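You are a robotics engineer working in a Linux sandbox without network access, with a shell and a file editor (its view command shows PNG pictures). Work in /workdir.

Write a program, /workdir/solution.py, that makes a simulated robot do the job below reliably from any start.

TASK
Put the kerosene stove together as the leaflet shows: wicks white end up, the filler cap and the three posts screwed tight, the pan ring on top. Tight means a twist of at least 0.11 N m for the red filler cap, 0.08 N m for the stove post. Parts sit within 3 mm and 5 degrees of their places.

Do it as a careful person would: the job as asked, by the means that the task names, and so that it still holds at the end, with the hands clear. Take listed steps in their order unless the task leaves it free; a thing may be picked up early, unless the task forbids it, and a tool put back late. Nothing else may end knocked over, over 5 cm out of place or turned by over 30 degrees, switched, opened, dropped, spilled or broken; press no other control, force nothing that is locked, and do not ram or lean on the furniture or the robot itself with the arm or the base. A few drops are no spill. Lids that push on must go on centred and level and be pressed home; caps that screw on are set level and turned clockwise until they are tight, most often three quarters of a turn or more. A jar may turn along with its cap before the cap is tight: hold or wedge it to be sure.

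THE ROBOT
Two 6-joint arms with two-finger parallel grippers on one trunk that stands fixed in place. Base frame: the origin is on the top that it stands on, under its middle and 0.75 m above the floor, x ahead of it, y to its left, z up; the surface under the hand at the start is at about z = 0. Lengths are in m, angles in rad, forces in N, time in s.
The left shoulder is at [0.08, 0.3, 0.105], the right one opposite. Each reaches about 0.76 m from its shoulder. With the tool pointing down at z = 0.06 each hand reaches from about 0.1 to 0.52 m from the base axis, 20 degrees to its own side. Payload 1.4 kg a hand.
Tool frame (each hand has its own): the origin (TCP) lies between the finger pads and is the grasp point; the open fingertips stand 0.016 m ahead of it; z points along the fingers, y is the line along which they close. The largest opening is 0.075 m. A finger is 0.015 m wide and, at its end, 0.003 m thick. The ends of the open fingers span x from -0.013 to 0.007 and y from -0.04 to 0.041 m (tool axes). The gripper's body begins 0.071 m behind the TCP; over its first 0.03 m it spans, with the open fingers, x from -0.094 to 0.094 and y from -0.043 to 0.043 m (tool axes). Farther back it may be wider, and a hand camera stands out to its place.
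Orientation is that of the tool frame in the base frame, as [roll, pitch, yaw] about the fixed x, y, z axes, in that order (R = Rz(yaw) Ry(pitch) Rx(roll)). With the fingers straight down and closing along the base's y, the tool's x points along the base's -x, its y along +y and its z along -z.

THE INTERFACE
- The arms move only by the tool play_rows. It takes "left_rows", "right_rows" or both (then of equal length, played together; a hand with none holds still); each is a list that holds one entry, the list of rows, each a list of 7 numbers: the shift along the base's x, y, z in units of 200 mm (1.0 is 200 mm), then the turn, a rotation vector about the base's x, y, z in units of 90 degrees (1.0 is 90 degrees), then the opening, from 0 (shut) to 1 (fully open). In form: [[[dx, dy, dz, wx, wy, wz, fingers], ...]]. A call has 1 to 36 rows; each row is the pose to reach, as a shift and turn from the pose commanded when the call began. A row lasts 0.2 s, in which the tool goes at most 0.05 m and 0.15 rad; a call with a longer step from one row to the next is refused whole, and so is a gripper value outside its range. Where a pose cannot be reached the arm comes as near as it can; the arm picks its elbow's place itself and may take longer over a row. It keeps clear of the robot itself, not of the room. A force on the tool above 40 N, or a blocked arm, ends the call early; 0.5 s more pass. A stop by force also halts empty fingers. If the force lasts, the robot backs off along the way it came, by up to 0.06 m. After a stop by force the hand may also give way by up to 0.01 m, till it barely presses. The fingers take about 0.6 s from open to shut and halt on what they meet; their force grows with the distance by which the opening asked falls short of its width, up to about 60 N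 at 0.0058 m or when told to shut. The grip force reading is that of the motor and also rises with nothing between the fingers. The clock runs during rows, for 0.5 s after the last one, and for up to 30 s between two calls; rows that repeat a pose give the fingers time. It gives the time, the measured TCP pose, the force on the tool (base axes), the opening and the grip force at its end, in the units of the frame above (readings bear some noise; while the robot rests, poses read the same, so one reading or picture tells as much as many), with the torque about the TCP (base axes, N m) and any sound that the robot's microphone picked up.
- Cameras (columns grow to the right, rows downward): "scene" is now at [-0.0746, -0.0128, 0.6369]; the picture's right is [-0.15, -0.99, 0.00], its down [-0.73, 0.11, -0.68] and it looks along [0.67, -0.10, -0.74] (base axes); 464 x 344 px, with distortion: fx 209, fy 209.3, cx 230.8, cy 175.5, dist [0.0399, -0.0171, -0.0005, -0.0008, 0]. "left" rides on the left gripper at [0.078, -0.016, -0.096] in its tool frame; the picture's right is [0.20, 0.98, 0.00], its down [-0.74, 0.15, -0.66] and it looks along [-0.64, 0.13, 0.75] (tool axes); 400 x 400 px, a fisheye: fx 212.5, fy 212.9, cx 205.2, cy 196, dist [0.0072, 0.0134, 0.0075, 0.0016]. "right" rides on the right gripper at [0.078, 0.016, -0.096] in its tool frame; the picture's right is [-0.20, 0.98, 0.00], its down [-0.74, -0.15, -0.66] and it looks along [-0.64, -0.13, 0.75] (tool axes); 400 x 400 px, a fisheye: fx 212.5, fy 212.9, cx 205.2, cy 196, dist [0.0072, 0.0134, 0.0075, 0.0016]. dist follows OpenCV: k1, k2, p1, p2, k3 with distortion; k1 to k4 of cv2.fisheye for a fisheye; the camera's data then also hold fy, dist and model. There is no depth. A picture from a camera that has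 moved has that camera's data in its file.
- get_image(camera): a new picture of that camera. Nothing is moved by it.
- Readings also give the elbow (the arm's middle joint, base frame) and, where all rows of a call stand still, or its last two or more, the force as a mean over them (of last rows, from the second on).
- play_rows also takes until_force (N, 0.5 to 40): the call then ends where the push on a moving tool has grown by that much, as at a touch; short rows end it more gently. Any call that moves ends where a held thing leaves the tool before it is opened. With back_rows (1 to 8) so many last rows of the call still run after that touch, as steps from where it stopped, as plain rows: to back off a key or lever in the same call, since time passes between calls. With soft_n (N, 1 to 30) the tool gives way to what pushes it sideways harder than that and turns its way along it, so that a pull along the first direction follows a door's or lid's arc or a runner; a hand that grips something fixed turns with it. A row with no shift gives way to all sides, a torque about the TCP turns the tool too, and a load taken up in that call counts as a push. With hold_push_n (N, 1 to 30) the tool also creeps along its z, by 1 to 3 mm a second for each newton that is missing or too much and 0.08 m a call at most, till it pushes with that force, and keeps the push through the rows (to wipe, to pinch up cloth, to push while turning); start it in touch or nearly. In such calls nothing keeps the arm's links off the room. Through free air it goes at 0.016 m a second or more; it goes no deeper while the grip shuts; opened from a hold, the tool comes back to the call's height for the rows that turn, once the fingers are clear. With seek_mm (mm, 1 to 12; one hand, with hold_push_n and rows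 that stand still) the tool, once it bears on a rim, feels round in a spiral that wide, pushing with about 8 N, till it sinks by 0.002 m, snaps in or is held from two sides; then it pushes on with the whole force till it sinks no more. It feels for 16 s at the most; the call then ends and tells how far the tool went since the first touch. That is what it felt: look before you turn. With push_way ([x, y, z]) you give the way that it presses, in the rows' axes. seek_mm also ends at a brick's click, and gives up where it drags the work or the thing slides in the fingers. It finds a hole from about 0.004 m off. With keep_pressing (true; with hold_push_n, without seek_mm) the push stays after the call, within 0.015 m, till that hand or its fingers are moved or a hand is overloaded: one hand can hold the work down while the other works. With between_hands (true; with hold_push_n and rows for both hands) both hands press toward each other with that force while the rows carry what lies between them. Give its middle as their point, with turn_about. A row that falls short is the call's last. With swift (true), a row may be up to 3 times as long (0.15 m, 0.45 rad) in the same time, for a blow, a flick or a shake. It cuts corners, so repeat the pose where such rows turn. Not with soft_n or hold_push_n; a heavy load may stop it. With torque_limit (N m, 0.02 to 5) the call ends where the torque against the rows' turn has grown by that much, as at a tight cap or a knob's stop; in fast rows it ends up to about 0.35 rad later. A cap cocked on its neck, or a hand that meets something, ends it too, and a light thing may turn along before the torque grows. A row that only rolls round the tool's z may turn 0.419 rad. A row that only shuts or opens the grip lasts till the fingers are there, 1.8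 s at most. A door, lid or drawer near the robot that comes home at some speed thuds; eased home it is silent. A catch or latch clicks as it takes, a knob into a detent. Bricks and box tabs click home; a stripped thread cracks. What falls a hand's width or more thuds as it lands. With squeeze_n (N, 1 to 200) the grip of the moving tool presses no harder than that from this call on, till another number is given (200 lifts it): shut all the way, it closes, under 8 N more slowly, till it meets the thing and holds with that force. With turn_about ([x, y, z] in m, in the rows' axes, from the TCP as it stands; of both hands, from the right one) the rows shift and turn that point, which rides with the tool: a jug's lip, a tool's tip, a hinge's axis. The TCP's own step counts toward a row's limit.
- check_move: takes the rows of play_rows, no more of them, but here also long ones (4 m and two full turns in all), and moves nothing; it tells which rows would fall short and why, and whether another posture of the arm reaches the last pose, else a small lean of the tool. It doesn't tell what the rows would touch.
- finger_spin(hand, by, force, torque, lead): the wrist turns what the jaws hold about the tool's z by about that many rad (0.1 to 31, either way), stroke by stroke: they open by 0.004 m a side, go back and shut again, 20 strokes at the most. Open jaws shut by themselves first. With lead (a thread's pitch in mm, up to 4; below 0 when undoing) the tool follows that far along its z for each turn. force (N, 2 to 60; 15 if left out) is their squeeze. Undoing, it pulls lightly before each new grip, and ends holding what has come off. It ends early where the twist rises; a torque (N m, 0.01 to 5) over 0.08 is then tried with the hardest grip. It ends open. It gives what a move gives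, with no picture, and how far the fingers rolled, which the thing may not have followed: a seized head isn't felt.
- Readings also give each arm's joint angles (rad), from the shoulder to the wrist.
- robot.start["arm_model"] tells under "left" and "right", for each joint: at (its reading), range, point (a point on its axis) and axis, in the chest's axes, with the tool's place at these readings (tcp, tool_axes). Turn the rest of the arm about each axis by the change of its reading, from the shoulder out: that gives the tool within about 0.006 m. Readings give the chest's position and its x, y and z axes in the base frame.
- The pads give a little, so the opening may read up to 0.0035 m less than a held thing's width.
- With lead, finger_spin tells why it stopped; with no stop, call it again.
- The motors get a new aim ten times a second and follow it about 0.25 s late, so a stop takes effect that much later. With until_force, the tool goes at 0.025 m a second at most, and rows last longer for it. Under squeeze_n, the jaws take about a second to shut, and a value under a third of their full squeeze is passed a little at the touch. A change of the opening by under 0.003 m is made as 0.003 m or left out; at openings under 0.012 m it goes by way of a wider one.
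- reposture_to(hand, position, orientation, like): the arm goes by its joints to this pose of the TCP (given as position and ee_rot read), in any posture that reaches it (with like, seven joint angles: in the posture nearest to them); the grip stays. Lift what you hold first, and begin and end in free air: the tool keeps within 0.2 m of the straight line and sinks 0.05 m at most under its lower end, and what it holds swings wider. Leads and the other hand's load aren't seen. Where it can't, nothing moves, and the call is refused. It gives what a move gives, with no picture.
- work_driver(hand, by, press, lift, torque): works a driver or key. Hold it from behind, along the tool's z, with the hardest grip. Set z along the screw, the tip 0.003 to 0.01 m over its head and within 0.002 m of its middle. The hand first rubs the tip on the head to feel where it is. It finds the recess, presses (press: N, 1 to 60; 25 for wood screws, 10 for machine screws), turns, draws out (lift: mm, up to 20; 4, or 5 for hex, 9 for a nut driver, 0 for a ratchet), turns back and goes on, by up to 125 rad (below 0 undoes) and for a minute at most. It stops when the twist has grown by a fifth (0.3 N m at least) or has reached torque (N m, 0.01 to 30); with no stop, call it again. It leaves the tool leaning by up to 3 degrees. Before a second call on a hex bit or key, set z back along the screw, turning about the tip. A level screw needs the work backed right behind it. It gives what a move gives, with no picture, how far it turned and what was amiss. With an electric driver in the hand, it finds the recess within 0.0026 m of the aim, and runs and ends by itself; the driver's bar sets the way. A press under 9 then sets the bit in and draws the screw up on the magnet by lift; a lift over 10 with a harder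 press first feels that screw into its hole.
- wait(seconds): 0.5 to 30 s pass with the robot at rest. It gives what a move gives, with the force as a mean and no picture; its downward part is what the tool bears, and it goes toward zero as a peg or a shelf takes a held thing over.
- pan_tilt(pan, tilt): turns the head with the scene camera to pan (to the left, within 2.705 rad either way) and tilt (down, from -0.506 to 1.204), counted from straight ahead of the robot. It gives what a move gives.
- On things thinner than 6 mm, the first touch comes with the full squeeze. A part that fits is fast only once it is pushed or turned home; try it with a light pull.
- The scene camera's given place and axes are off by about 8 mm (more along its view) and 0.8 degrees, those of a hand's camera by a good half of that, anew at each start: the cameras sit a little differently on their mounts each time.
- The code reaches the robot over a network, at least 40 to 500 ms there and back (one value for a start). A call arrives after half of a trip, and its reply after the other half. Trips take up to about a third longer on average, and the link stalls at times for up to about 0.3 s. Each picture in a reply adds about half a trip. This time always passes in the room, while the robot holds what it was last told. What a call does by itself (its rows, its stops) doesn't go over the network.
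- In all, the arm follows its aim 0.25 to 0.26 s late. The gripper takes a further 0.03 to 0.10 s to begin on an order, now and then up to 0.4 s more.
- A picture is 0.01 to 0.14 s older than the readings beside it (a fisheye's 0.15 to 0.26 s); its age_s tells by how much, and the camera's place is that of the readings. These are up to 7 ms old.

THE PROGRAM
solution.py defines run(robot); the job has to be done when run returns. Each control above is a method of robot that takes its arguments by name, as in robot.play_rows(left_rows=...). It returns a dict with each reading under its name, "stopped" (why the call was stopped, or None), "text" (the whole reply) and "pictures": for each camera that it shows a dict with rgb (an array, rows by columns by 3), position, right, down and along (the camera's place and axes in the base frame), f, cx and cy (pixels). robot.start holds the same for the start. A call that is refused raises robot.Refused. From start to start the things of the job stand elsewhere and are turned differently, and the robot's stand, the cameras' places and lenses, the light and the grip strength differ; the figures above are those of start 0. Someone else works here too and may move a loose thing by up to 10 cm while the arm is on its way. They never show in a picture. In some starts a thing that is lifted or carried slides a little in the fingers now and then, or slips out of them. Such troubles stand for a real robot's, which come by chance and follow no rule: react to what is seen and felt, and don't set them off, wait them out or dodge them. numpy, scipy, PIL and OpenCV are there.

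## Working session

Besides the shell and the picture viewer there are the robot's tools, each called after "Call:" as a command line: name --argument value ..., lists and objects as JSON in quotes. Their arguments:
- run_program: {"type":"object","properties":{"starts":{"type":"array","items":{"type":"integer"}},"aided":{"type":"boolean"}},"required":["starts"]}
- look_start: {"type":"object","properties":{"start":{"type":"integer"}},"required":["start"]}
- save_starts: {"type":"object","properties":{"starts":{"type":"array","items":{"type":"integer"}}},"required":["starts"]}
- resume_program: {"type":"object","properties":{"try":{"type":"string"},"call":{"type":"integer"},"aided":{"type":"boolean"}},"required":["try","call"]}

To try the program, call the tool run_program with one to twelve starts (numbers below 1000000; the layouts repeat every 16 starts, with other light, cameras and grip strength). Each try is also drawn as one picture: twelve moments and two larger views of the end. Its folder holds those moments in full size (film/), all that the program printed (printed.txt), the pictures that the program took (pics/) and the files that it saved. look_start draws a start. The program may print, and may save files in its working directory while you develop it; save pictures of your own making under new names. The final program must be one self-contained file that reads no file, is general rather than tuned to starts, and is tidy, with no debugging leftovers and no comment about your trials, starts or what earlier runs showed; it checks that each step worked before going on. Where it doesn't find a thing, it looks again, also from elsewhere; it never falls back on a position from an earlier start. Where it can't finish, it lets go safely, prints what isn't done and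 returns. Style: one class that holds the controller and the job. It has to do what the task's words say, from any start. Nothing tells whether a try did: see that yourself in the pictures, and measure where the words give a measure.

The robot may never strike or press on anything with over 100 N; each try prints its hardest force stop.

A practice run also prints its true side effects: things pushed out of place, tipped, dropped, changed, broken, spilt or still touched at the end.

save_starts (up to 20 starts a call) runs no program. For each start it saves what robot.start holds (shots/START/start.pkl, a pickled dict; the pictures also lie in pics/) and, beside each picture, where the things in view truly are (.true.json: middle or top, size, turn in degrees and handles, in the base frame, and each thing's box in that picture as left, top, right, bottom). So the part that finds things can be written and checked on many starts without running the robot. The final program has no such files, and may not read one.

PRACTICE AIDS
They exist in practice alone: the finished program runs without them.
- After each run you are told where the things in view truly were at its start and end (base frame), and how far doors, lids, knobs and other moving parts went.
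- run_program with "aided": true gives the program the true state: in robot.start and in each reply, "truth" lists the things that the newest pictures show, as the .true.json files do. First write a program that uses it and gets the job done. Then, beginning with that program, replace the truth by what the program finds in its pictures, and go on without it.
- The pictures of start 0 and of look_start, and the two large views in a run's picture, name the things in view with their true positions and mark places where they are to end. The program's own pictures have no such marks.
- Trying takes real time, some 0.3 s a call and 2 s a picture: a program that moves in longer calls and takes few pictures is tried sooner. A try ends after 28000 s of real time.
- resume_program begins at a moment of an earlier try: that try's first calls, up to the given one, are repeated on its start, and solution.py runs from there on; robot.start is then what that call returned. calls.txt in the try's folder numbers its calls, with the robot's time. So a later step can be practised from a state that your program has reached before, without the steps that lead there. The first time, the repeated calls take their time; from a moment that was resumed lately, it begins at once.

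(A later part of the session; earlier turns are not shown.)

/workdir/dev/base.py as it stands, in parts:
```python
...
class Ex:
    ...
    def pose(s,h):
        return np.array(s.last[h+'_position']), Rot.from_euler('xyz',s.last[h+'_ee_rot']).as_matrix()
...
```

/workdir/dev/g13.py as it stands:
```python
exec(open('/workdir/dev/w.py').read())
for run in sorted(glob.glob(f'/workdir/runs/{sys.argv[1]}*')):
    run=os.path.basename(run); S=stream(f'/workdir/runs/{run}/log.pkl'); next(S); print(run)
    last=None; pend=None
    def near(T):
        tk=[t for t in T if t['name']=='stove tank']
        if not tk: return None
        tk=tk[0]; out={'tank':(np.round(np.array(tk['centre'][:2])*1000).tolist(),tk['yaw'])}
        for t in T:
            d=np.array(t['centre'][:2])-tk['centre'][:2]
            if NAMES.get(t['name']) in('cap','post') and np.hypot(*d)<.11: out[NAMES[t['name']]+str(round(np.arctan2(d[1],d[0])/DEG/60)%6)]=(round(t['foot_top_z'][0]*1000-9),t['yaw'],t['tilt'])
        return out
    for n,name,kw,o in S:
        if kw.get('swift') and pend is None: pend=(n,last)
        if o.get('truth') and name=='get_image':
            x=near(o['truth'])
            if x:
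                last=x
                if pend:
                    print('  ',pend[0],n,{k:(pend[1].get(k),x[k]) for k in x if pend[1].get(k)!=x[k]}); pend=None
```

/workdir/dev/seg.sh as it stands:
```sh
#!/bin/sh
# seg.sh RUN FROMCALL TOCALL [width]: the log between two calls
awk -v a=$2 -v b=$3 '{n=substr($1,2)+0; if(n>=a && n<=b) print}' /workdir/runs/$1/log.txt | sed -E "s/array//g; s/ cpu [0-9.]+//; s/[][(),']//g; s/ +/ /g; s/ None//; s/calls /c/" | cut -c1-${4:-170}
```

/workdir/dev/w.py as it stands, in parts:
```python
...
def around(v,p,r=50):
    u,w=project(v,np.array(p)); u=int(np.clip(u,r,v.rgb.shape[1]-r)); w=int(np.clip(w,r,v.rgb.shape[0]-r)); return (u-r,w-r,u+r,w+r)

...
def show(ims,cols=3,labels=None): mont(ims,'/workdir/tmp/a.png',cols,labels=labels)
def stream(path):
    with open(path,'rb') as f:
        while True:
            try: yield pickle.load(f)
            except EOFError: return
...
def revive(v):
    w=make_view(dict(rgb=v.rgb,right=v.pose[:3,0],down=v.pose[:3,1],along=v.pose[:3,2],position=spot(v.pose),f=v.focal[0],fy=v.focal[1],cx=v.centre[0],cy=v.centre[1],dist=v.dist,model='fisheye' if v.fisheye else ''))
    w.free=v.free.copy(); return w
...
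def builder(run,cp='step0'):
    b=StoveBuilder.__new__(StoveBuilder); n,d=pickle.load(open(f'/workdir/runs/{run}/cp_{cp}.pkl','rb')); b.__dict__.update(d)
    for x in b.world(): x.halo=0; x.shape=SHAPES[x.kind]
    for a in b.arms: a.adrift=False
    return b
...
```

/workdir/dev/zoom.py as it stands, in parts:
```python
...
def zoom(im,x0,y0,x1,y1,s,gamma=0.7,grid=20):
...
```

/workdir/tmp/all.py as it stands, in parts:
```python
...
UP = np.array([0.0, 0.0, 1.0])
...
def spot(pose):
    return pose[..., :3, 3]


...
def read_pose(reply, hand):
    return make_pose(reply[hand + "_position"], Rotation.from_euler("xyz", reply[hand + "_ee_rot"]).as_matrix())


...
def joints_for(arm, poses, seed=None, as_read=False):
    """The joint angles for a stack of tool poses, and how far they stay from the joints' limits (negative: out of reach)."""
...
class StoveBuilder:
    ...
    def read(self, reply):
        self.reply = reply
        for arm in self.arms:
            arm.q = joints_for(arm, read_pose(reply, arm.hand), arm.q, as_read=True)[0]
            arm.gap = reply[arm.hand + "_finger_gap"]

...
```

View /workdir/tmp/a.png

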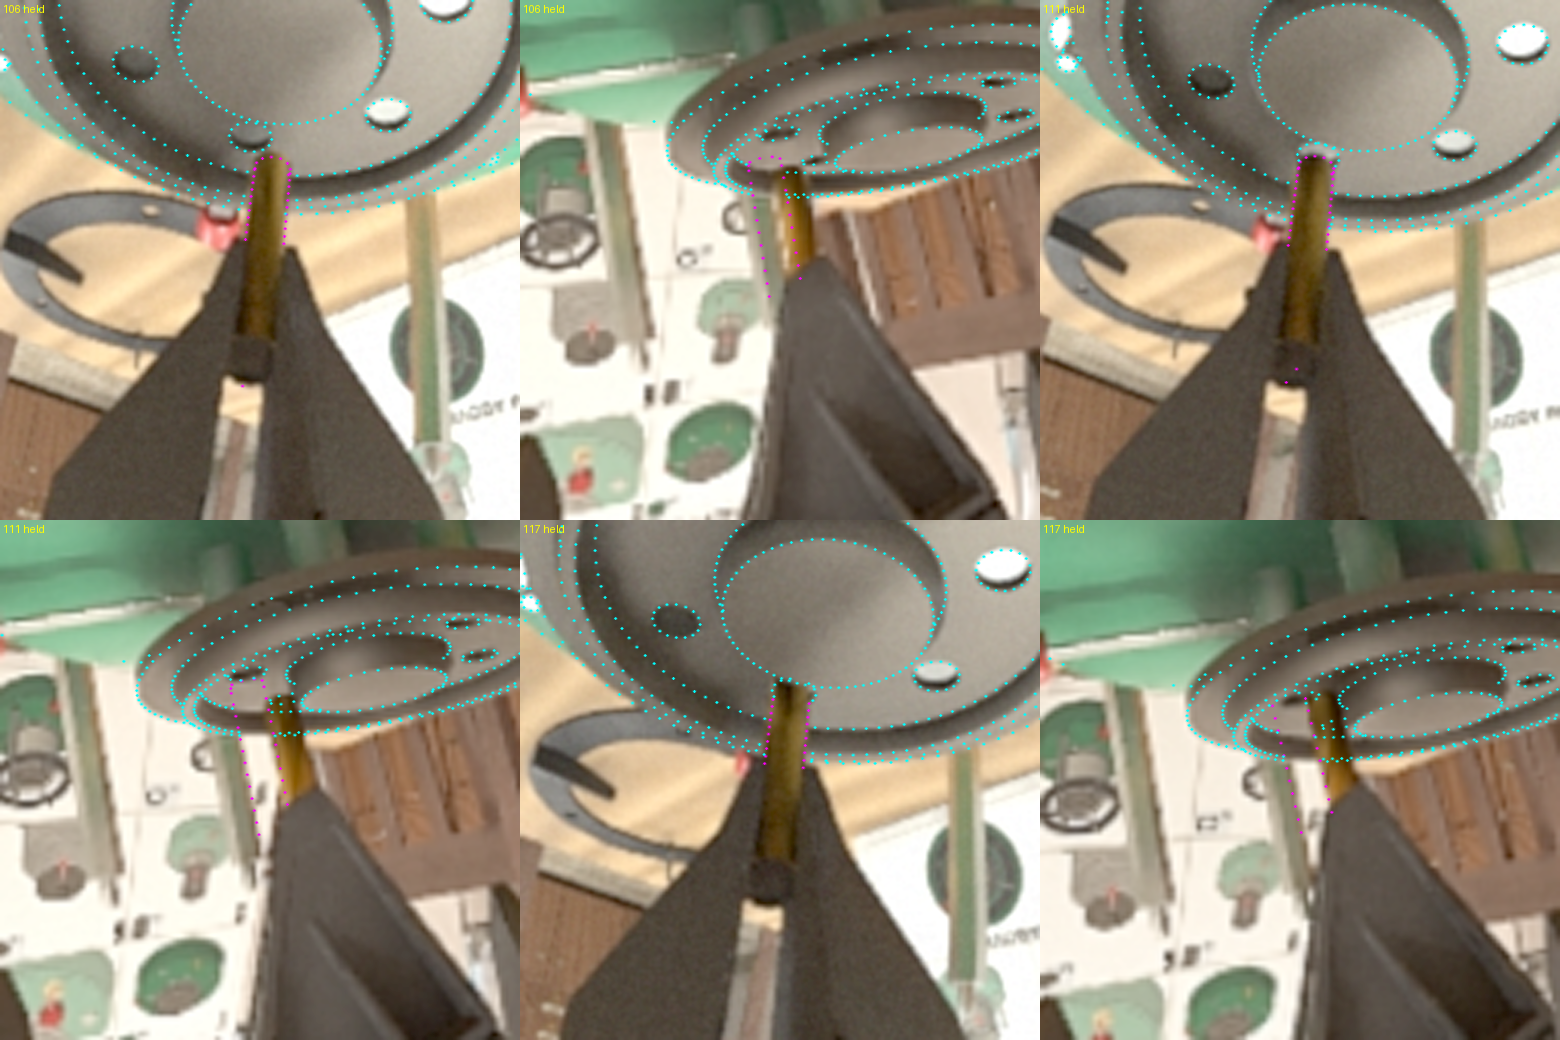

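```bash
cd /workdir && cat > dev/g16.py <<'EOF'
exec(open('/workdir/dev/w.py').read())
ims=[]
for s in (16,18,19,20,22,24,29,31):
    got={}
    for n,tag,views,bodies,world in stream(f'/workdir/runs/013_start{s}/views.pkl'):
        if bodies[0].kind=='wick' and tag in('held','seat') and sum(x.kind=='wick' and abs(x.pose[2,3]-.069)<.003 for x in world)>=2 and tag not in got:
            got[tag]=1
            for v in views:
                v=revive(v); x0,y0,x1,y1=around(v,spot(bodies[0].pose)+UP*(.045 if tag=='seat' else .02),32)
                r,g,b=v.smooth.transpose(2,0,1); m=np.minimum(r,g); brass=(m-b)/(m+b+10)
                a=zoom(v.rgb.astype(np.uint8),x0,y0,x1,y1,2.6,.8,0); c=zoom(np.dstack([np.clip(brass/.8,0,1)*255]*3).astype(np.uint8),x0,y0,x1,y1,2.6,1,0)
                ims.append(np.hstack([a,c]))
        if len(got)==2: break
show(ims,4)
EOF
python3 dev/g16.py
```

```text
(no output)
```

View /workdir/tmp/a.png

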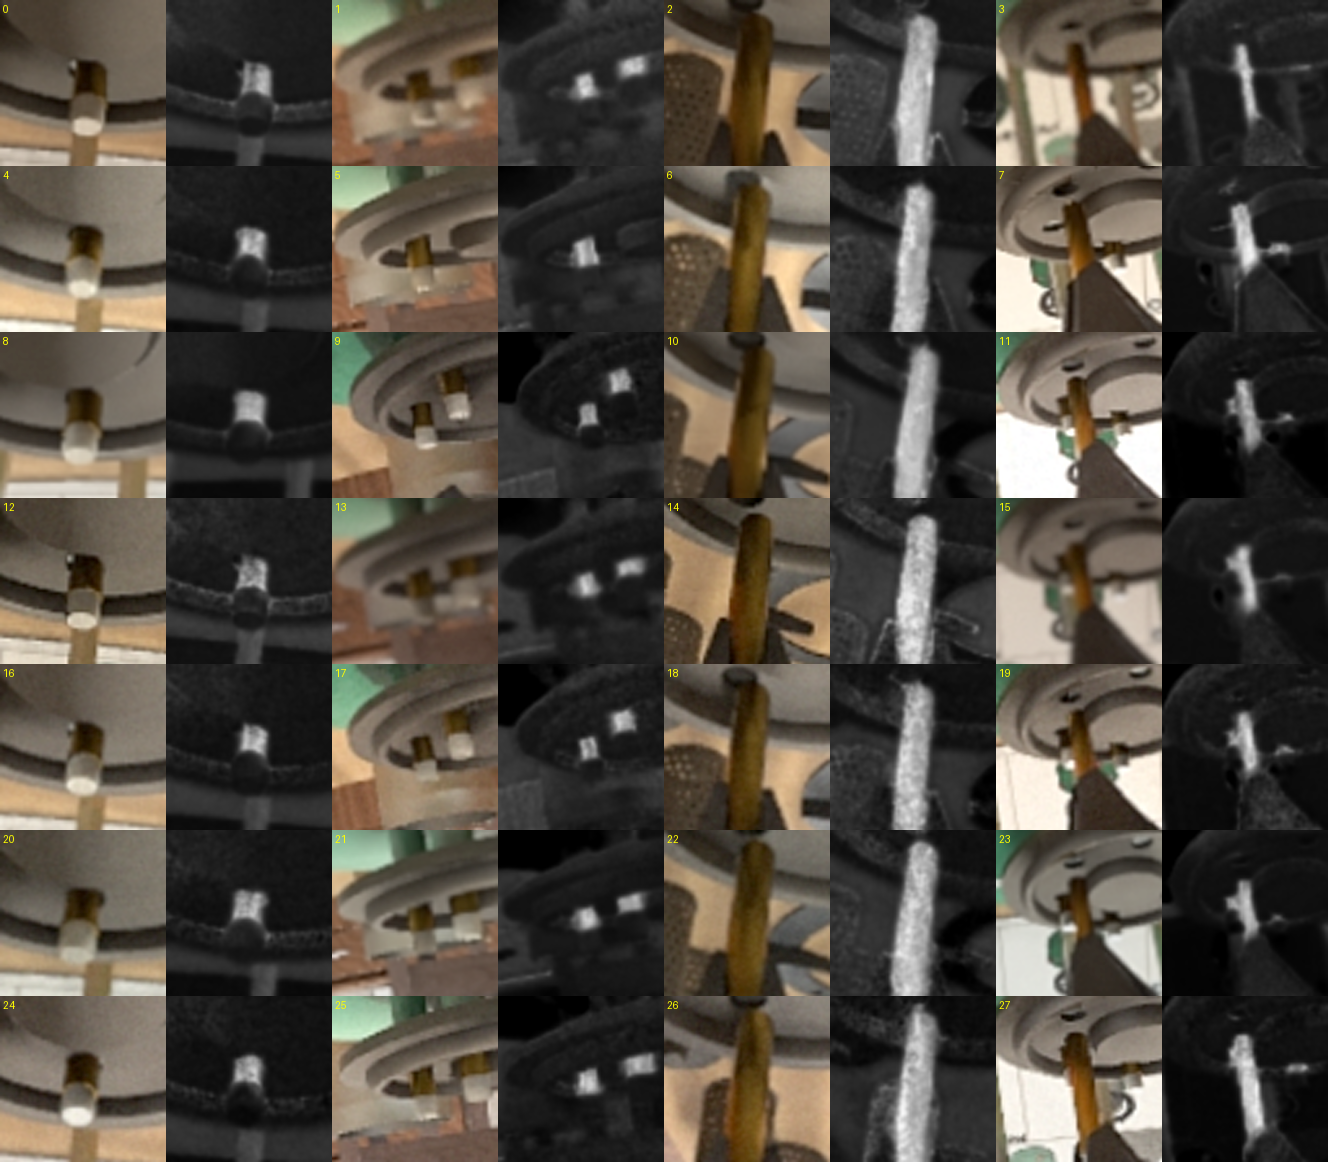

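```bash
cd /workdir && python3 - <<'EOF'
exec(open('/workdir/dev/w.py').read())
b=builder('013_start31'); a=b.arms[0]; S=stream('runs/013_start31/log.pkl'); st=next(S); print(a.limits, a.rest)
for n,name,kw,o in S:
    if 'left_position' in o: a.q=joints_for(a,read_pose(o,'left'),a.q,as_read=True)[0]
    if n>=352 and n<=374 and ('left_rows' in kw or name=='reposture_to'):
        print(n,name,np.array(o['left_joint angles']),a.q.round(2),o['left_position'], len(kw.get('left_rows',[[]])[0]))
        if name=='reposture_to': print(kw, o['text'][:200])
EOF
dev/seg.sh 013_start31 344 356 | head -14
```

```text
[[-2.5831 -1.5359  0.0349 -1.5359  0.0349 -2.0595]
 [ 3.0194  2.0595  3.0543  1.5359  3.1067  2.0595]] [0.0087 0.441  1.3226 1.3767 1.5561 0.015 ]
354 play_rows [ 1.389 -0.892  0.     2.487  0.668  2.103  0.483] [ 1.39 -0.89  2.49  0.67  2.1   0.48] [0.1635, 0.1043, 0.1493] 17
370 play_rows [ 1.026 -0.93   0.     1.672  1.204  2.014  0.237] [ 1.37 -0.9   1.64  1.31  2.32  0.41] [0.1787, 0.2237, 0.3602] 27
371 reposture_to [ 1.042 -0.93   0.     1.674  1.216  2.012  0.234] [ 1.34 -0.91  1.65  1.3   2.28  0.38] [0.1767, 0.2229, 0.3574] 0
{'hand': 'left', 'position': [0.1787, 0.2237, 0.3602], 'orientation': [-2.948, 1.225, 2.791], 'like': [1.026, -0.93, 0.0, 1.672, 1.204, 2.014, 0.237]} time_s: 853.1
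left_position: [0.1767, 0.2229, 0.3574]
left_ee_rot: [-2.976, 1.215, 2.749]
left_ft_force: [-0.4, -0.4, -1.0]
left_moment: [0.0, -0.02, -0.1]
left_finger_gap: 0.0747
left_grasp_force: 0.
373 play_rows [-0.129 -0.222  0.     1.538  1.319  1.248 -0.524] [ 3.01 -1.07  1.42  3.3   1.89  2.62] [0.3284, 0.3024, 0.2553] 16
344 set_fingers c1 left gap 0.0274 0.2
345 lift c1 left 0.04 z 0.244
347 SEAT post reg UNSURE0/0 103/123 cert 0.58 1.8 -0.6 -1.6 0.1 0.2 -60.3 TRUE 90. -1. 64 tilt 0 yaw -80.0 tank 0.272 0.001 -90.0 mine 269.3 -0.7 2.1 t 802.2 
347 checkpoint step11
347 === PICK post right score 0.98 pitch 50 az 57 60 sweep 60 163.9 -87.1 -0. t 802.2
348 travel c1 left -0.1 0.4 0.6 t 807.7
349 travel c1 right 1.4 -0.8 1.7 t 812.5
351 glide c1 right True 0.8 -0.6 2.3 -0.2 -0.1 -0.4
351 settle c0 0.8 -0.6 4.3 -0.2 -0.1 -0.4
352 set_fingers c1 right gap 0.0141 29.2
352 picked cert 0.70 161.9 -86.3 -2.1 0.2 0. 55.9 gap 0.0141 TRUE 166. -81. 0 tilt 0 
353 lift c1 right 0.045 z 0.174
354 travel c1 left 0.9 -2.2 2.4 t 825.6
356 travel c1 right -0.2 -2.3 -3.3 t 832.4
```

```bash
cd /workdir && grep -a "PRINT\|!!" runs/013_start{19,21,27,28,17}/log.txt | grep -v "torque grew" | cut -c10-200; cat > dev/g12.py <<'EOF'
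import sys,re,glob
for f in sorted(glob.glob(f'/workdir/runs/{sys.argv[1]}*/log.txt')):
    outs=[]; 
    for l in open(f,errors='ignore'):
        if 'PICK cap' in l or 'PICK post' in l: w=l.split(); outs.append([w[3][0]+w[4][0]+w[w.index('sweep')+1],0])
        if ' stroke ' in l:
            m=re.search(r"\((True|False), (-?\d+), '(F?)'",l); a=int(m[2])
            if a>0 or m[3]: outs[-1][1]+=a
            if m[3]: outs[-1].append(f"{a}{'' if m[1]=='True' else '!(%d)'%outs[-1][1]}")
    print(f.split('/')[-2][9:],' | '.join(' '.join([o[0]]+o[2:]) for o in outs))
EOF
python3 dev/g12.py 013
```

```text
start19/log.txt:[139]   !! play_rows {'heard': 'thud'}
start19/log.txt:[412] PRINT the post won't go on
start19/log.txt:[706] PRINT the stove isn't where it was
start19/log.txt:[741] PRINT The stove is assembled.
start19/log.txt:[743] PRINT calls 743 pics 221 real 3863 cpu 112 MB 322
start21/log.txt:[520]   !! play_rows {'stopped': 'stopped in row 11 (left hand): the held thing left the tool; the commanded pose is now the measured one', 'stopped in row 11 (left hand)': 't
start21/log.txt:[520] PRINT the post has left its thread
start21/log.txt:[713] PRINT the stove isn't where it was
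start21/log.txt:[736] PRINT the stove isn't where it was
start21/log.txt:[769] PRINT the stove isn't where it was
start21/log.txt:[807] PRINT The stove is assembled.
start21/log.txt:[809] PRINT calls 809 pics 242 real 3905 cpu 132 MB 321
start27/log.txt:[69]   !! play_rows {'left hand out of reach, approached as far as the arm can': 'row 8 (row 8: joint 4 at its end (1 is at the shoulder); short by 0.004 m and 0.0 rad)'}
start27/log.txt:[222] PRINT the right hand missed the narrow sleeve
start27/log.txt:[473]   !! play_rows {'stopped': 'stopped in row 26 (right hand): the held thing left the tool; the commanded pose is now the measured one', 'stopped in row 26 (right hand)': 
start27/log.txt:[473] PRINT the post has left its thread
start27/log.txt:[485]   !! play_rows {'stopped': 'stopped in row 19 (right hand): the held thing left the tool; the commanded pose is now the measured one', 'stopped in row 19 (right hand)': 
start27/log.txt:[485] PRINT the post has left its thread
start27/log.txt:[530]   !! play_rows {'right hand out of reach, approached as far as the arm can': 'row 6 (row 6: joint 4 at its end (1 is at the shoulder); short by 0.005 m and 0.0 rad)'}
start27/log.txt:[538]   !! play_rows {'stopped': 'stopped in row 8 (left hand): the held thing left the tool; the commanded pose is now the measured one', 'stopped in row 8 (left hand)': 'the
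start27/log.txt:[538] PRINT the heat shield slipped out of the left hand
start27/log.txt:[628] PRINT The stove is assembled.
start27/log.txt:[630] PRINT calls 630 pics 189 real 3660 cpu 105 MB 322
start28/log.txt:[681] PRINT the stove isn't where it was
start28/log.txt:[736] PRINT The stove is assembled.
start28/log.txt:[738] PRINT calls 738 pics 204 real 3634 cpu 112 MB 322
start17/log.txt:[629] PRINT The stove is assembled.
start17/log.txt:[631] PRINT calls 631 pics 187 real 3271 cpu 96 MB 322
16 cr60 60 60 20!(1187) 2!(1189)
17 cl60 53!(1104) 59 56 59 | pr60 59 2!(1471) 5!(1476) | pl120 70!(1455) 3!(1458) | pr120 64!(1442) 121 120
18 cl60 56!(1104) 5!(1109)
19 cl60 44!(1086) 59 58 59 | pl60 35!(1434) 0!(1434) | pr60 32!(1419) 41!(1460) 59 60 60 | pl60 28!(1436) 0!(1436)
20 cr60 60 60 60 52!(1282)
21 cl60 59 4!(1110) 14!(1124) | pl60 34!(1433) 3!(1436) | pl120 67!(1457) 31!(1488) | pl120 3!(1384) 4!(1388) | pr120 61!(1442) 121 120
22 cl60 59 59 2!(1167) 4!(1171)
24 cr60 59 60 59 3!(1228) 59
27 cl120 120 72!(1206) 5!(1211) | pl120 64!(1443) 119 120 | pl120 69!(1448) 74!(1522) 72!(1594) | pr120 62!(1440) 120 105!(1665) | pr120 | pr120 1!(1381) 64!(1445) 120 119
28 cl60 33!(1081) 4!(1085) | pl60 33!(1442) 32!(1474) 4!(1478) | pl60 29!(1454) 3!(1457) | pr120 59!(1439) 120 120
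29 cl60 31!(1081) 58 56 56
31 cl120 119 1!(1138) 1!(1139) | pl120 63!(1440) 4!(1444) | pr60
```

```bash
cd /workdir && python3 dev/g13.py 013 | grep -A1 start | grep -v '^--' | cut -c1-140 | paste - - ; dev/seg.sh 013_start21 700 714; dev/seg.sh 013_start28 672 682; dev/seg.sh 013_start27 216 232 | grep -v travel; dev/seg.sh 013_start27 531 552 | grep -v travel
```

```text
013_start16	   54 99 {'tank': (([320.0, -50.0], -90.0), ([320.0, -49.0], -91.0)), 'cap3': ((66, -30.0, 0), (60, -33.0, 0))}
013_start17	   44 90 {'tank': (([320.0, 0.0], -90.0), ([319.0, 2.0], -92.0)), 'cap3': ((66, -20.0, 0), (60, -22.0, 0))}
013_start18	   49 90 {'tank': (([320.0, 0.0], -90.0), ([319.0, 0.0], -90.0)), 'cap3': ((66, -21.0, 0), (60, -18.0, 0))}
013_start19	   46 92 {'cap3': ((66, -22.0, 0), (60, -19.0, 0))}
013_start20	   51 97 {'tank': (([320.0, -50.0], -90.0), ([319.0, -48.0], -91.0)), 'cap3': ((66, -30.0, 0), (61, -16.0, 0))}
013_start21	   48 91 {'cap3': ((66, -21.0, 0), (60, -18.0, 0))}
013_start22	   49 94 {'tank': (([320.0, 0.0], -90.0), ([320.0, -1.0], -89.0)), 'cap3': ((66, -20.0, 0), (60, -17.0, 0))}
013_start24	   48 96 {'tank': (([320.0, -50.0], -90.0), ([319.0, -49.0], -91.0)), 'cap3': ((66, -29.0, 0), (60, -30.0, 0))}
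013_start27	   45 71 {'tank': (([270.0, 0.0], -90.0), ([269.0, 0.0], -90.0)), 'cap3': ((66, -50.0, 0), (60, -46.0, 0))}
013_start28	   49 90 {'tank': (([320.0, 50.0], -90.0), ([319.0, 50.0], -90.0)), 'cap3': ((66, -21.0, 0), (60, -12.0, 0))}
013_start29	   52 99 {'tank': (([320.0, 0.0], -90.0), ([319.0, 2.0], -91.0)), 'cap3': ((66, -21.0, 0), (60, -20.0, 0))}
013_start31	   48 73 {'cap3': ((66, -51.0, 0), (60, -34.0, 0))}
709 settle c10 1. -0.6 3.1 3.2 4.1 0.3
711 glide c1 right True 1.3 -0.6 4.8 1.2 -0.3 0.4
713 PRINT the stove isnt where it was
714 lift c1 right 0.039 z 0.277
677 settle c10 -0.1 -0.3 -4. 0.3 1.9 0.2
679 glide c1 right True 0.4 -0.3 3.8 0.6 -0.3 0.2
681 PRINT the stove isnt where it was
682 lift c1 right 0.039 z 0.269
216 lift c1 left 0.04 z 0.178
218 SEAT wick reg 425/556 346/437 cert 0.38 0.4 -0.1 -0.7 -0.1 0. -0. TRUE -17. 32. 60 tilt 0 yaw 167.0 tank 0.269 0. -90.0 mine 267.7 1.2 0.1 t 522.1 
218 checkpoint step7
218 === PICK narrow right score 1.96 pitch 28 az -10 50 sweep 0 -63. -245.3 -0. t 522.1
221 glide c1 right True -0.5 -0.5 2.6 -0.1 -0.7 0.4
221 settle c0 -0.4 -0.5 4.6 -0.1 -0.7 0.4
222 set_fingers c1 right gap 0.0 32.3
222 picked cert 0.31 -57.5 -261.5 -0.2 -0. 0. -10.1 gap 0.0 TRUE -16. -216. 0 tilt 0 
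222 PRINT the right hand missed the narrow sleeve
223 set_fingers c1 right gap 0.0638 0.1
224 lift c1 right 0.04 z 0.131
228 find_stove c4 267.2 0.6 9. 0. -0. 0.4 reg 124/170 137/147
232 look_for c4 narrow -16.5 -213.7 -0. -0. -0. -0.4
232 === PICK narrow right score 2.01 pitch 34 az 10 50 sweep 0 -16.5 -213.7 -0. t 555.4
531 lift c2 right 0.04 z 0.225
533 SEAT post reg 146/195 340/442 cert 0.62 -0.3 0. -1.5 0. -0.1 1.9 TRUE -45. -78. 64 tilt 0 yaw -97.0 tank 0.276 0.006 -90.0 mine 274.3 7.7 0.3 t 1551.4 
533 checkpoint step13
533 === PICK shield left score 0.03 pitch 46 az -10 -60 sweep 0 60.4 313.8 0. t 1551.4
536 glide c1 left True -0.4 0.5 -2.7 0. 0.5 0.6
536 settle c0 -0.4 0.5 -0.7 0. 0.5 0.6
537 set_fingers c1 left gap 0.0036 33.8
537 picked cert 0.65 59.8 312.5 -0.6 0.1 0.2 -10.4 gap 0.0036 TRUE 52. 317. 0 tilt 0 
538 !! play_rows {stopped: stopped in row 8 left hand: the held thing left the tool; the commanded pose is now the measured one stopped in row 8 left hand: the held thing
538 PRINT the heat shield slipped out of the left hand
539 set_fingers c1 left gap 0.013 0.0
540 lift c1 left 0.04 z 0.172
544 find_stove c4 273.6 7.3 9. -0. -0. 0.4 reg 151/208 188/198
548 look_for c4 shield 51.1 314.2 -0. 0. 0. -0.5
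548 === PICK shield left score 0.03 pitch 46 az -10 -60 sweep 0 51.1 314.2 -0. t 1587.9
551 glide c1 left True 0.6 -0.6 0.4 0.1 -0.2 -0.6
551 settle c0 0.6 -0.6 2.4 0.1 -0.2 -0.6
552 set_fingers c1 left gap 0.0031 34.3
552 picked cert 0.66 49.8 314. -0.7 0. 0.2 -10.5 gap 0.0031 TRUE 45. 317. 0 tilt 0 
```

```bash
cd /workdir && ls && wc -l src/*.py && cat build.sh && cat src/a_geom.py src/b_shapes.py
```

```text
build.sh
dev
old
pics
runs
shots
solution.py
src
start0
tmp
  152 src/a_geom.py
   79 src/b_shapes.py
  175 src/c_fit.py
  141 src/d_arm.py
  131 src/e_find.py
   43 src/f_parts.py
  196 src/g_move.py
  148 src/h_look.py
  170 src/i_hand.py
  115 src/j_job.py
 1350 total
#!/bin/sh
# build.sh [experiment file]: joins src/ into solution.py, with the dev harness if an experiment is named
cd /workdir
if [ -n "$1" ]; then cat src/[a-z]_*.py dev/harness.py "$1" > solution.py; else cat src/[a-z]_*.py > solution.py; fi
python3 -m py_compile solution.py && rm -rf __pycache__
"""Assembles the kerosene stove in the leaflet's order, guided by outlines matched in the cameras' pictures."""
from types import SimpleNamespace as Data

import cv2
import numpy as np
from scipy.linalg import block_diag
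from scipy.optimize import least_squares
from scipy.spatial.distance import cdist
from scipy.spatial.transform import Rotation

DEG = np.pi / 180
UP = np.array([0.0, 0.0, 1.0])
AXES = np.eye(6)


# Poses are 4 x 4 matrices. A move is a shift followed by a rotation vector, both in the base's axes.

def unit(v):
    return v / (np.linalg.norm(v, axis=-1, keepdims=True) + 1e-12)


def polar(radius, angle, z=0.0):
    return np.stack(np.broadcast_arrays(radius * np.cos(angle), radius * np.sin(angle), z), -1)


def turn(rotvec):
    rotvec = np.array(rotvec, float)
    return Rotation.from_rotvec(rotvec.reshape(-1, 3)).as_matrix().reshape(rotvec.shape + (3,))


def make_pose(place=(0, 0, 0), rot=np.eye(3)):
    pose = np.zeros(np.broadcast_shapes(np.shape(place)[:-1], np.shape(rot)[:-2]) + (4, 4))
    pose[..., :3, :3], pose[..., :3, 3], pose[..., 3, 3] = rot, place, 1
    return pose


def yawed(angle, place=(0, 0, 0)):
    return make_pose(place, turn(np.multiply.outer(angle, UP)))


def pointing(place, heading, pitch):
    """The tool's pose with the fingers pointing down and leaning by the pitch toward the heading."""
    return yawed(heading, place) @ make_pose(rot=turn(np.multiply.outer(np.pi - np.asarray(pitch), [0, 1, 0])))


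def spot(pose):
    return pose[..., :3, 3]


def yaw_of(pose):
    return np.arctan2(pose[..., 1, 0], pose[..., 0, 0])


def inverse(pose):
    return np.linalg.inv(pose)


def placed(pose, points):
    return points @ np.swapaxes(pose[..., :3, :3], -1, -2) + (spot(pose) if pose.ndim == 2 else spot(pose)[..., None, :])


def within(pose, points):
    return (points - spot(pose)) @ pose[:3, :3]


def moved(pose, move):
    move = np.asarray(move, float)
    return make_pose(spot(pose) + move[..., :3], turn(move[..., 3:]) @ pose[..., :3, :3])


def raised(pose, height):
    return moved(pose, np.multiply.outer(height, AXES[2]))


def move_between(start, end):
    rot = end[..., :3, :3] @ np.swapaxes(start[..., :3, :3], -1, -2)
    rotvec = Rotation.from_matrix(rot.reshape(-1, 3, 3)).as_rotvec().reshape(rot.shape[:-1])
    return np.concatenate([spot(end) - spot(start), rotvec], -1)


def grid(*axes):
    """All sums of steps along the given axes; each is (a move, half range, step)."""
    moves = np.zeros((1, 6))
    for way, span, step in axes:
        n = int(round(span / step))
        moves = (moves[:, None] + np.outer(np.arange(-n, n + 1) * step, way)).reshape(-1, 6)
    return moves


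# Pictures

def camera_pose(picture):
    axes = np.array([picture["right"], picture["down"], picture["along"]], float).T
    return make_pose(picture["position"], Rotation.from_matrix(axes).as_matrix())


def make_view(picture):
    """A picture with its camera's pose, and the edge maps used to match outlines."""
    rgb = np.asarray(picture["rgb"], np.float32)
    view = Data(pose=camera_pose(picture), rgb=rgb, smooth=cv2.GaussianBlur(rgb, (0, 0), 0.6),
                focal=np.array([picture["f"], picture["fy"]]), centre=np.array([picture["cx"], picture["cy"]]),
                dist=np.array(picture["dist"]), fisheye=picture["model"] == "fisheye")
    soft = np.sqrt(cv2.GaussianBlur(rgb, (0, 0), 0.8) + 8) * 20
    gx, gy = cv2.Sobel(soft, cv2.CV_32F, 1, 0) / 8, cv2.Sobel(soft, cv2.CV_32F, 0, 1) / 8
    xx, yy, xy = (gx * gx).sum(2), (gy * gy).sum(2), (gx * gy).sum(2)
    view.grain = np.dstack([xx - yy, 2 * xy]) / (xx + yy + 40)[..., None]
    view.free = np.zeros(rgb.shape[:2], np.uint8)
    view.free[3:-3, 3:-3] = 1
    if view.fisheye:
        v, u = np.indices(view.free.shape)
        view.free[np.hypot(u - view.centre[0], v - view.centre[1]) > 1.07 * view.focal[0]] = 0
    return view


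def to_pixels(view, local):
    k = view.dist
    if view.fisheye:
        r = np.hypot(local[..., 0], local[..., 1]) + 1e-12
        t = np.minimum(np.arctan2(r, local[..., 2]), 1.7)
        s = t * t
        flat = local[..., :2] * (t * (1 + s * (k[0] + s * (k[1] + s * (k[2] + s * k[3])))) / r)[..., None]
    else:
        depth = np.maximum(local[..., 2], 0.45 * np.hypot(local[..., 0], local[..., 1]) + 1e-6)
        x, y = local[..., 0] / depth, local[..., 1] / depth
        s = x * x + y * y
        g = 1 + s * (k[0] + s * (k[1] + s * k[4]))
        flat = np.stack([x * g + 2 * k[2] * x * y + k[3] * (s + 2 * x * x),
                         y * g + k[2] * (s + 2 * y * y) + 2 * k[3] * x * y], -1)
    return flat * view.focal + view.centre


def project(view, points):
    return to_pixels(view, within(view.pose, points))


def sample(image, pixels, how=cv2.INTER_LINEAR):
    flat = np.asarray(pixels, np.float32).reshape(-1, 2)
    padded = np.vstack([flat, np.zeros((1024 - len(flat) % 1024, 2), np.float32)]).reshape(-1, 1024, 2)
    values = cv2.remap(image, padded, None, how).reshape((-1,) + image.shape[2:])
    return values[:len(flat)].reshape(np.shape(pixels)[:-1] + image.shape[2:])


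def in_sight(view, points):
    return sample(view.free, project(view, points), cv2.INTER_NEAREST) > 0


def cover(view, corners):
    """Marks what a convex piece of the robot hides in a picture."""
    local = within(view.pose, corners)
    local = local[unit(local)[:, 2] > 0.2]
    if len(local) > 2:
        cv2.fillConvexPoly(view.free, cv2.convexHull(np.round(to_pixels(view, local)).astype(np.int32)), 0)


# The parts. Each frame has its origin under the middle of the part and its z along the part's axis.

def drum(z0, z1, r0, r1=None, bore=(0, 0), at=(0, 0), edges="bts", solid=True):
    """An upright cone or tube; edges names those that show: bottom, top, sides, inner top (i), inner bottom (j)."""
    return Data(x=at[0], y=at[1], z0=z0, z1=z1, r0=r0, r1=r1 or r0, bore0=bore[0], bore1=bore[1], edges=edges, solid=solid)


def shape(drums, lines=()):
    solids = [[d.x, d.y, d.z0, d.z1, min(d.r0, d.r1), max(d.bore0, d.bore1) or -1] for d in drums if d.solid]
    return Data(drums=drums, lines=lines, solids=np.array(solids).T,
                height=max(d.z1 for d in drums), radius=max(d.r0 for d in drums))


def fin_lines(angle):
    corners = [(0.045, 0.022), (0.104, 0.022), (0.104, 0.003)]
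    side = polar(0.002, angle + np.pi / 2)
    return [(polar(a[0], angle, a[1]) + s * side, polar(b[0], angle, b[1]) + s * side)
            for a, b in zip(corners, corners[1:]) for s in (-1, 1)]


WICK_HOLES = polar(0.0365, np.arange(6) * 60 * DEG, 0.100)
STUDS = polar(0.090, np.arange(3) * 120 * DEG, 0.0636)
NECK = polar(0.097, np.pi, 0.072)
LEVER = -50 * DEG
FINS = np.array([60, 180, 300]) * DEG
HEXAGON = polar(0.00866, np.arange(7) * 60 * DEG)
SHAPES = {
    "tank": shape([drum(0, 0.056, 0.1183, edges="ts"), drum(0.056, 0.061, 0.085, edges=""),
                   drum(0.061, 0.097, 0.043, edges=""), drum(0.097, 0.100, 0.068, edges="t"),
                   drum(0.100, 0.107, 0.058, 0.056, bore=(0.0504, 0.0527), edges="btij"),
                   drum(0.100, 0.109, 0.0245, 0.0215, edges="bt"),
                   drum(0.060, 0.072, 0.0116, bore=(0.0086, 0.0086), at=NECK, edges="tis")]
                  + [drum(0.099, 0.100, 0.0056, at=p, edges="t", solid=False) for p in WICK_HOLES]
                  + [drum(0.060, 0.0636, 0.010, at=p, edges="t") for p in STUDS]
                  + [drum(0.0636, 0.0765, 0.003, at=p, edges="ts") for p in STUDS]
                  + [drum(0.074, 0.088, 0.007, at=polar(r, LEVER), edges="") for r in (0.08, 0.093, 0.106, 0.118)]),
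    "cap": shape([drum(0, 0.016, 0.015, 0.0147)]),
    "wick": shape([drum(0, 0.052, 0.0047, edges="bs"), drum(0.052, 0.060, 0.0042, edges="ts")]),
    "narrow": shape([drum(0, 0.0845, 0.0265, bore=(0.0253, 0.0253), edges="si"), drum(0, 0.0845, 0.0274, edges="bt", solid=False)]),
    "wide": shape([drum(0, 0.0846, 0.048, bore=(0.047, 0.047), edges="si"), drum(0, 0.0846, 0.0489, edges="bt", solid=False)]),
    "shield": shape([drum(0, 0.094, 0.0618, bore=(0.0592, 0.0592), edges="btsi")]),
    "spreader": shape([drum(0, 0.008, 0.024, edges=""), drum(0.008, 0.010, 0.0308, edges="t"),
                       drum(0.013, 0.025, 0.0068)]),
    "post": shape([drum(0, 0.140, 0.0075, edges=""), drum(0.140, 0.152, 0.0035, edges="s")],
                  [(corner, corner + 0.14 * UP) for corner in HEXAGON[:6]]
                  + [(a + z * UP, b + z * UP) for a, b in zip(HEXAGON, HEXAGON[1:]) for z in (0, 0.14)]),
    "ring": shape([drum(0, 0.003, 0.1043, bore=(0.0747, 0.0747), edges="ti")]
                  + [drum(0, 0.003, 0.0042, at=p, edges="t", solid=False) for p in STUDS],
                  [line for angle in FINS for line in fin_lines(angle)]),
    "rack": shape([drum(0, 0.049, 0.022, edges="")]),
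}


def make_body(kind, pose, halo=0.0):
    """A thing in its place; it hides what is behind it, and behind a halo round it."""
    return Data(kind=kind, shape=SHAPES[kind], pose=pose, halo=halo)


def distance_to(bodies, points):
    """How far each point is from the nearest of the bodies; only distances under some 6 cm are exact."""
    least = np.full(len(points), 1.0)
    for body in bodies:
        local = within(body.pose, points)
        near = (np.hypot(local[:, 0], local[:, 1]) < body.shape.radius + 0.08) & (local[:, 2] < body.shape.height + 0.08)
        x, y, z0, z1, outer, bore = body.shape.solids[:, :, None]
        r, z = np.hypot(local[near, 0] - x, local[near, 1] - y), local[near, 2]
        a, b = np.maximum(r - outer, bore - r), np.maximum(z - z1, z0 - z)
        gap = np.hypot(np.maximum(a, 0), np.maximum(b, 0)) + np.minimum(np.maximum(a, b), 0)
        least[near] = np.minimum(least[near], gap.min(0))
    return least


def skin(kind):
    """Points on a part's surface, each with a radius of nothing."""
    points = [polar(d.r0, np.linspace(0, 2 * np.pi, int(4 + d.r0 * 300), endpoint=False), z) for d in SHAPES[kind].drums
              if d.solid for z in np.linspace(d.z0, d.z1, int(2 + (d.z1 - d.z0) / 0.04))]
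    return np.pad(np.vstack(points), ((0, 0), (0, 1)))
```

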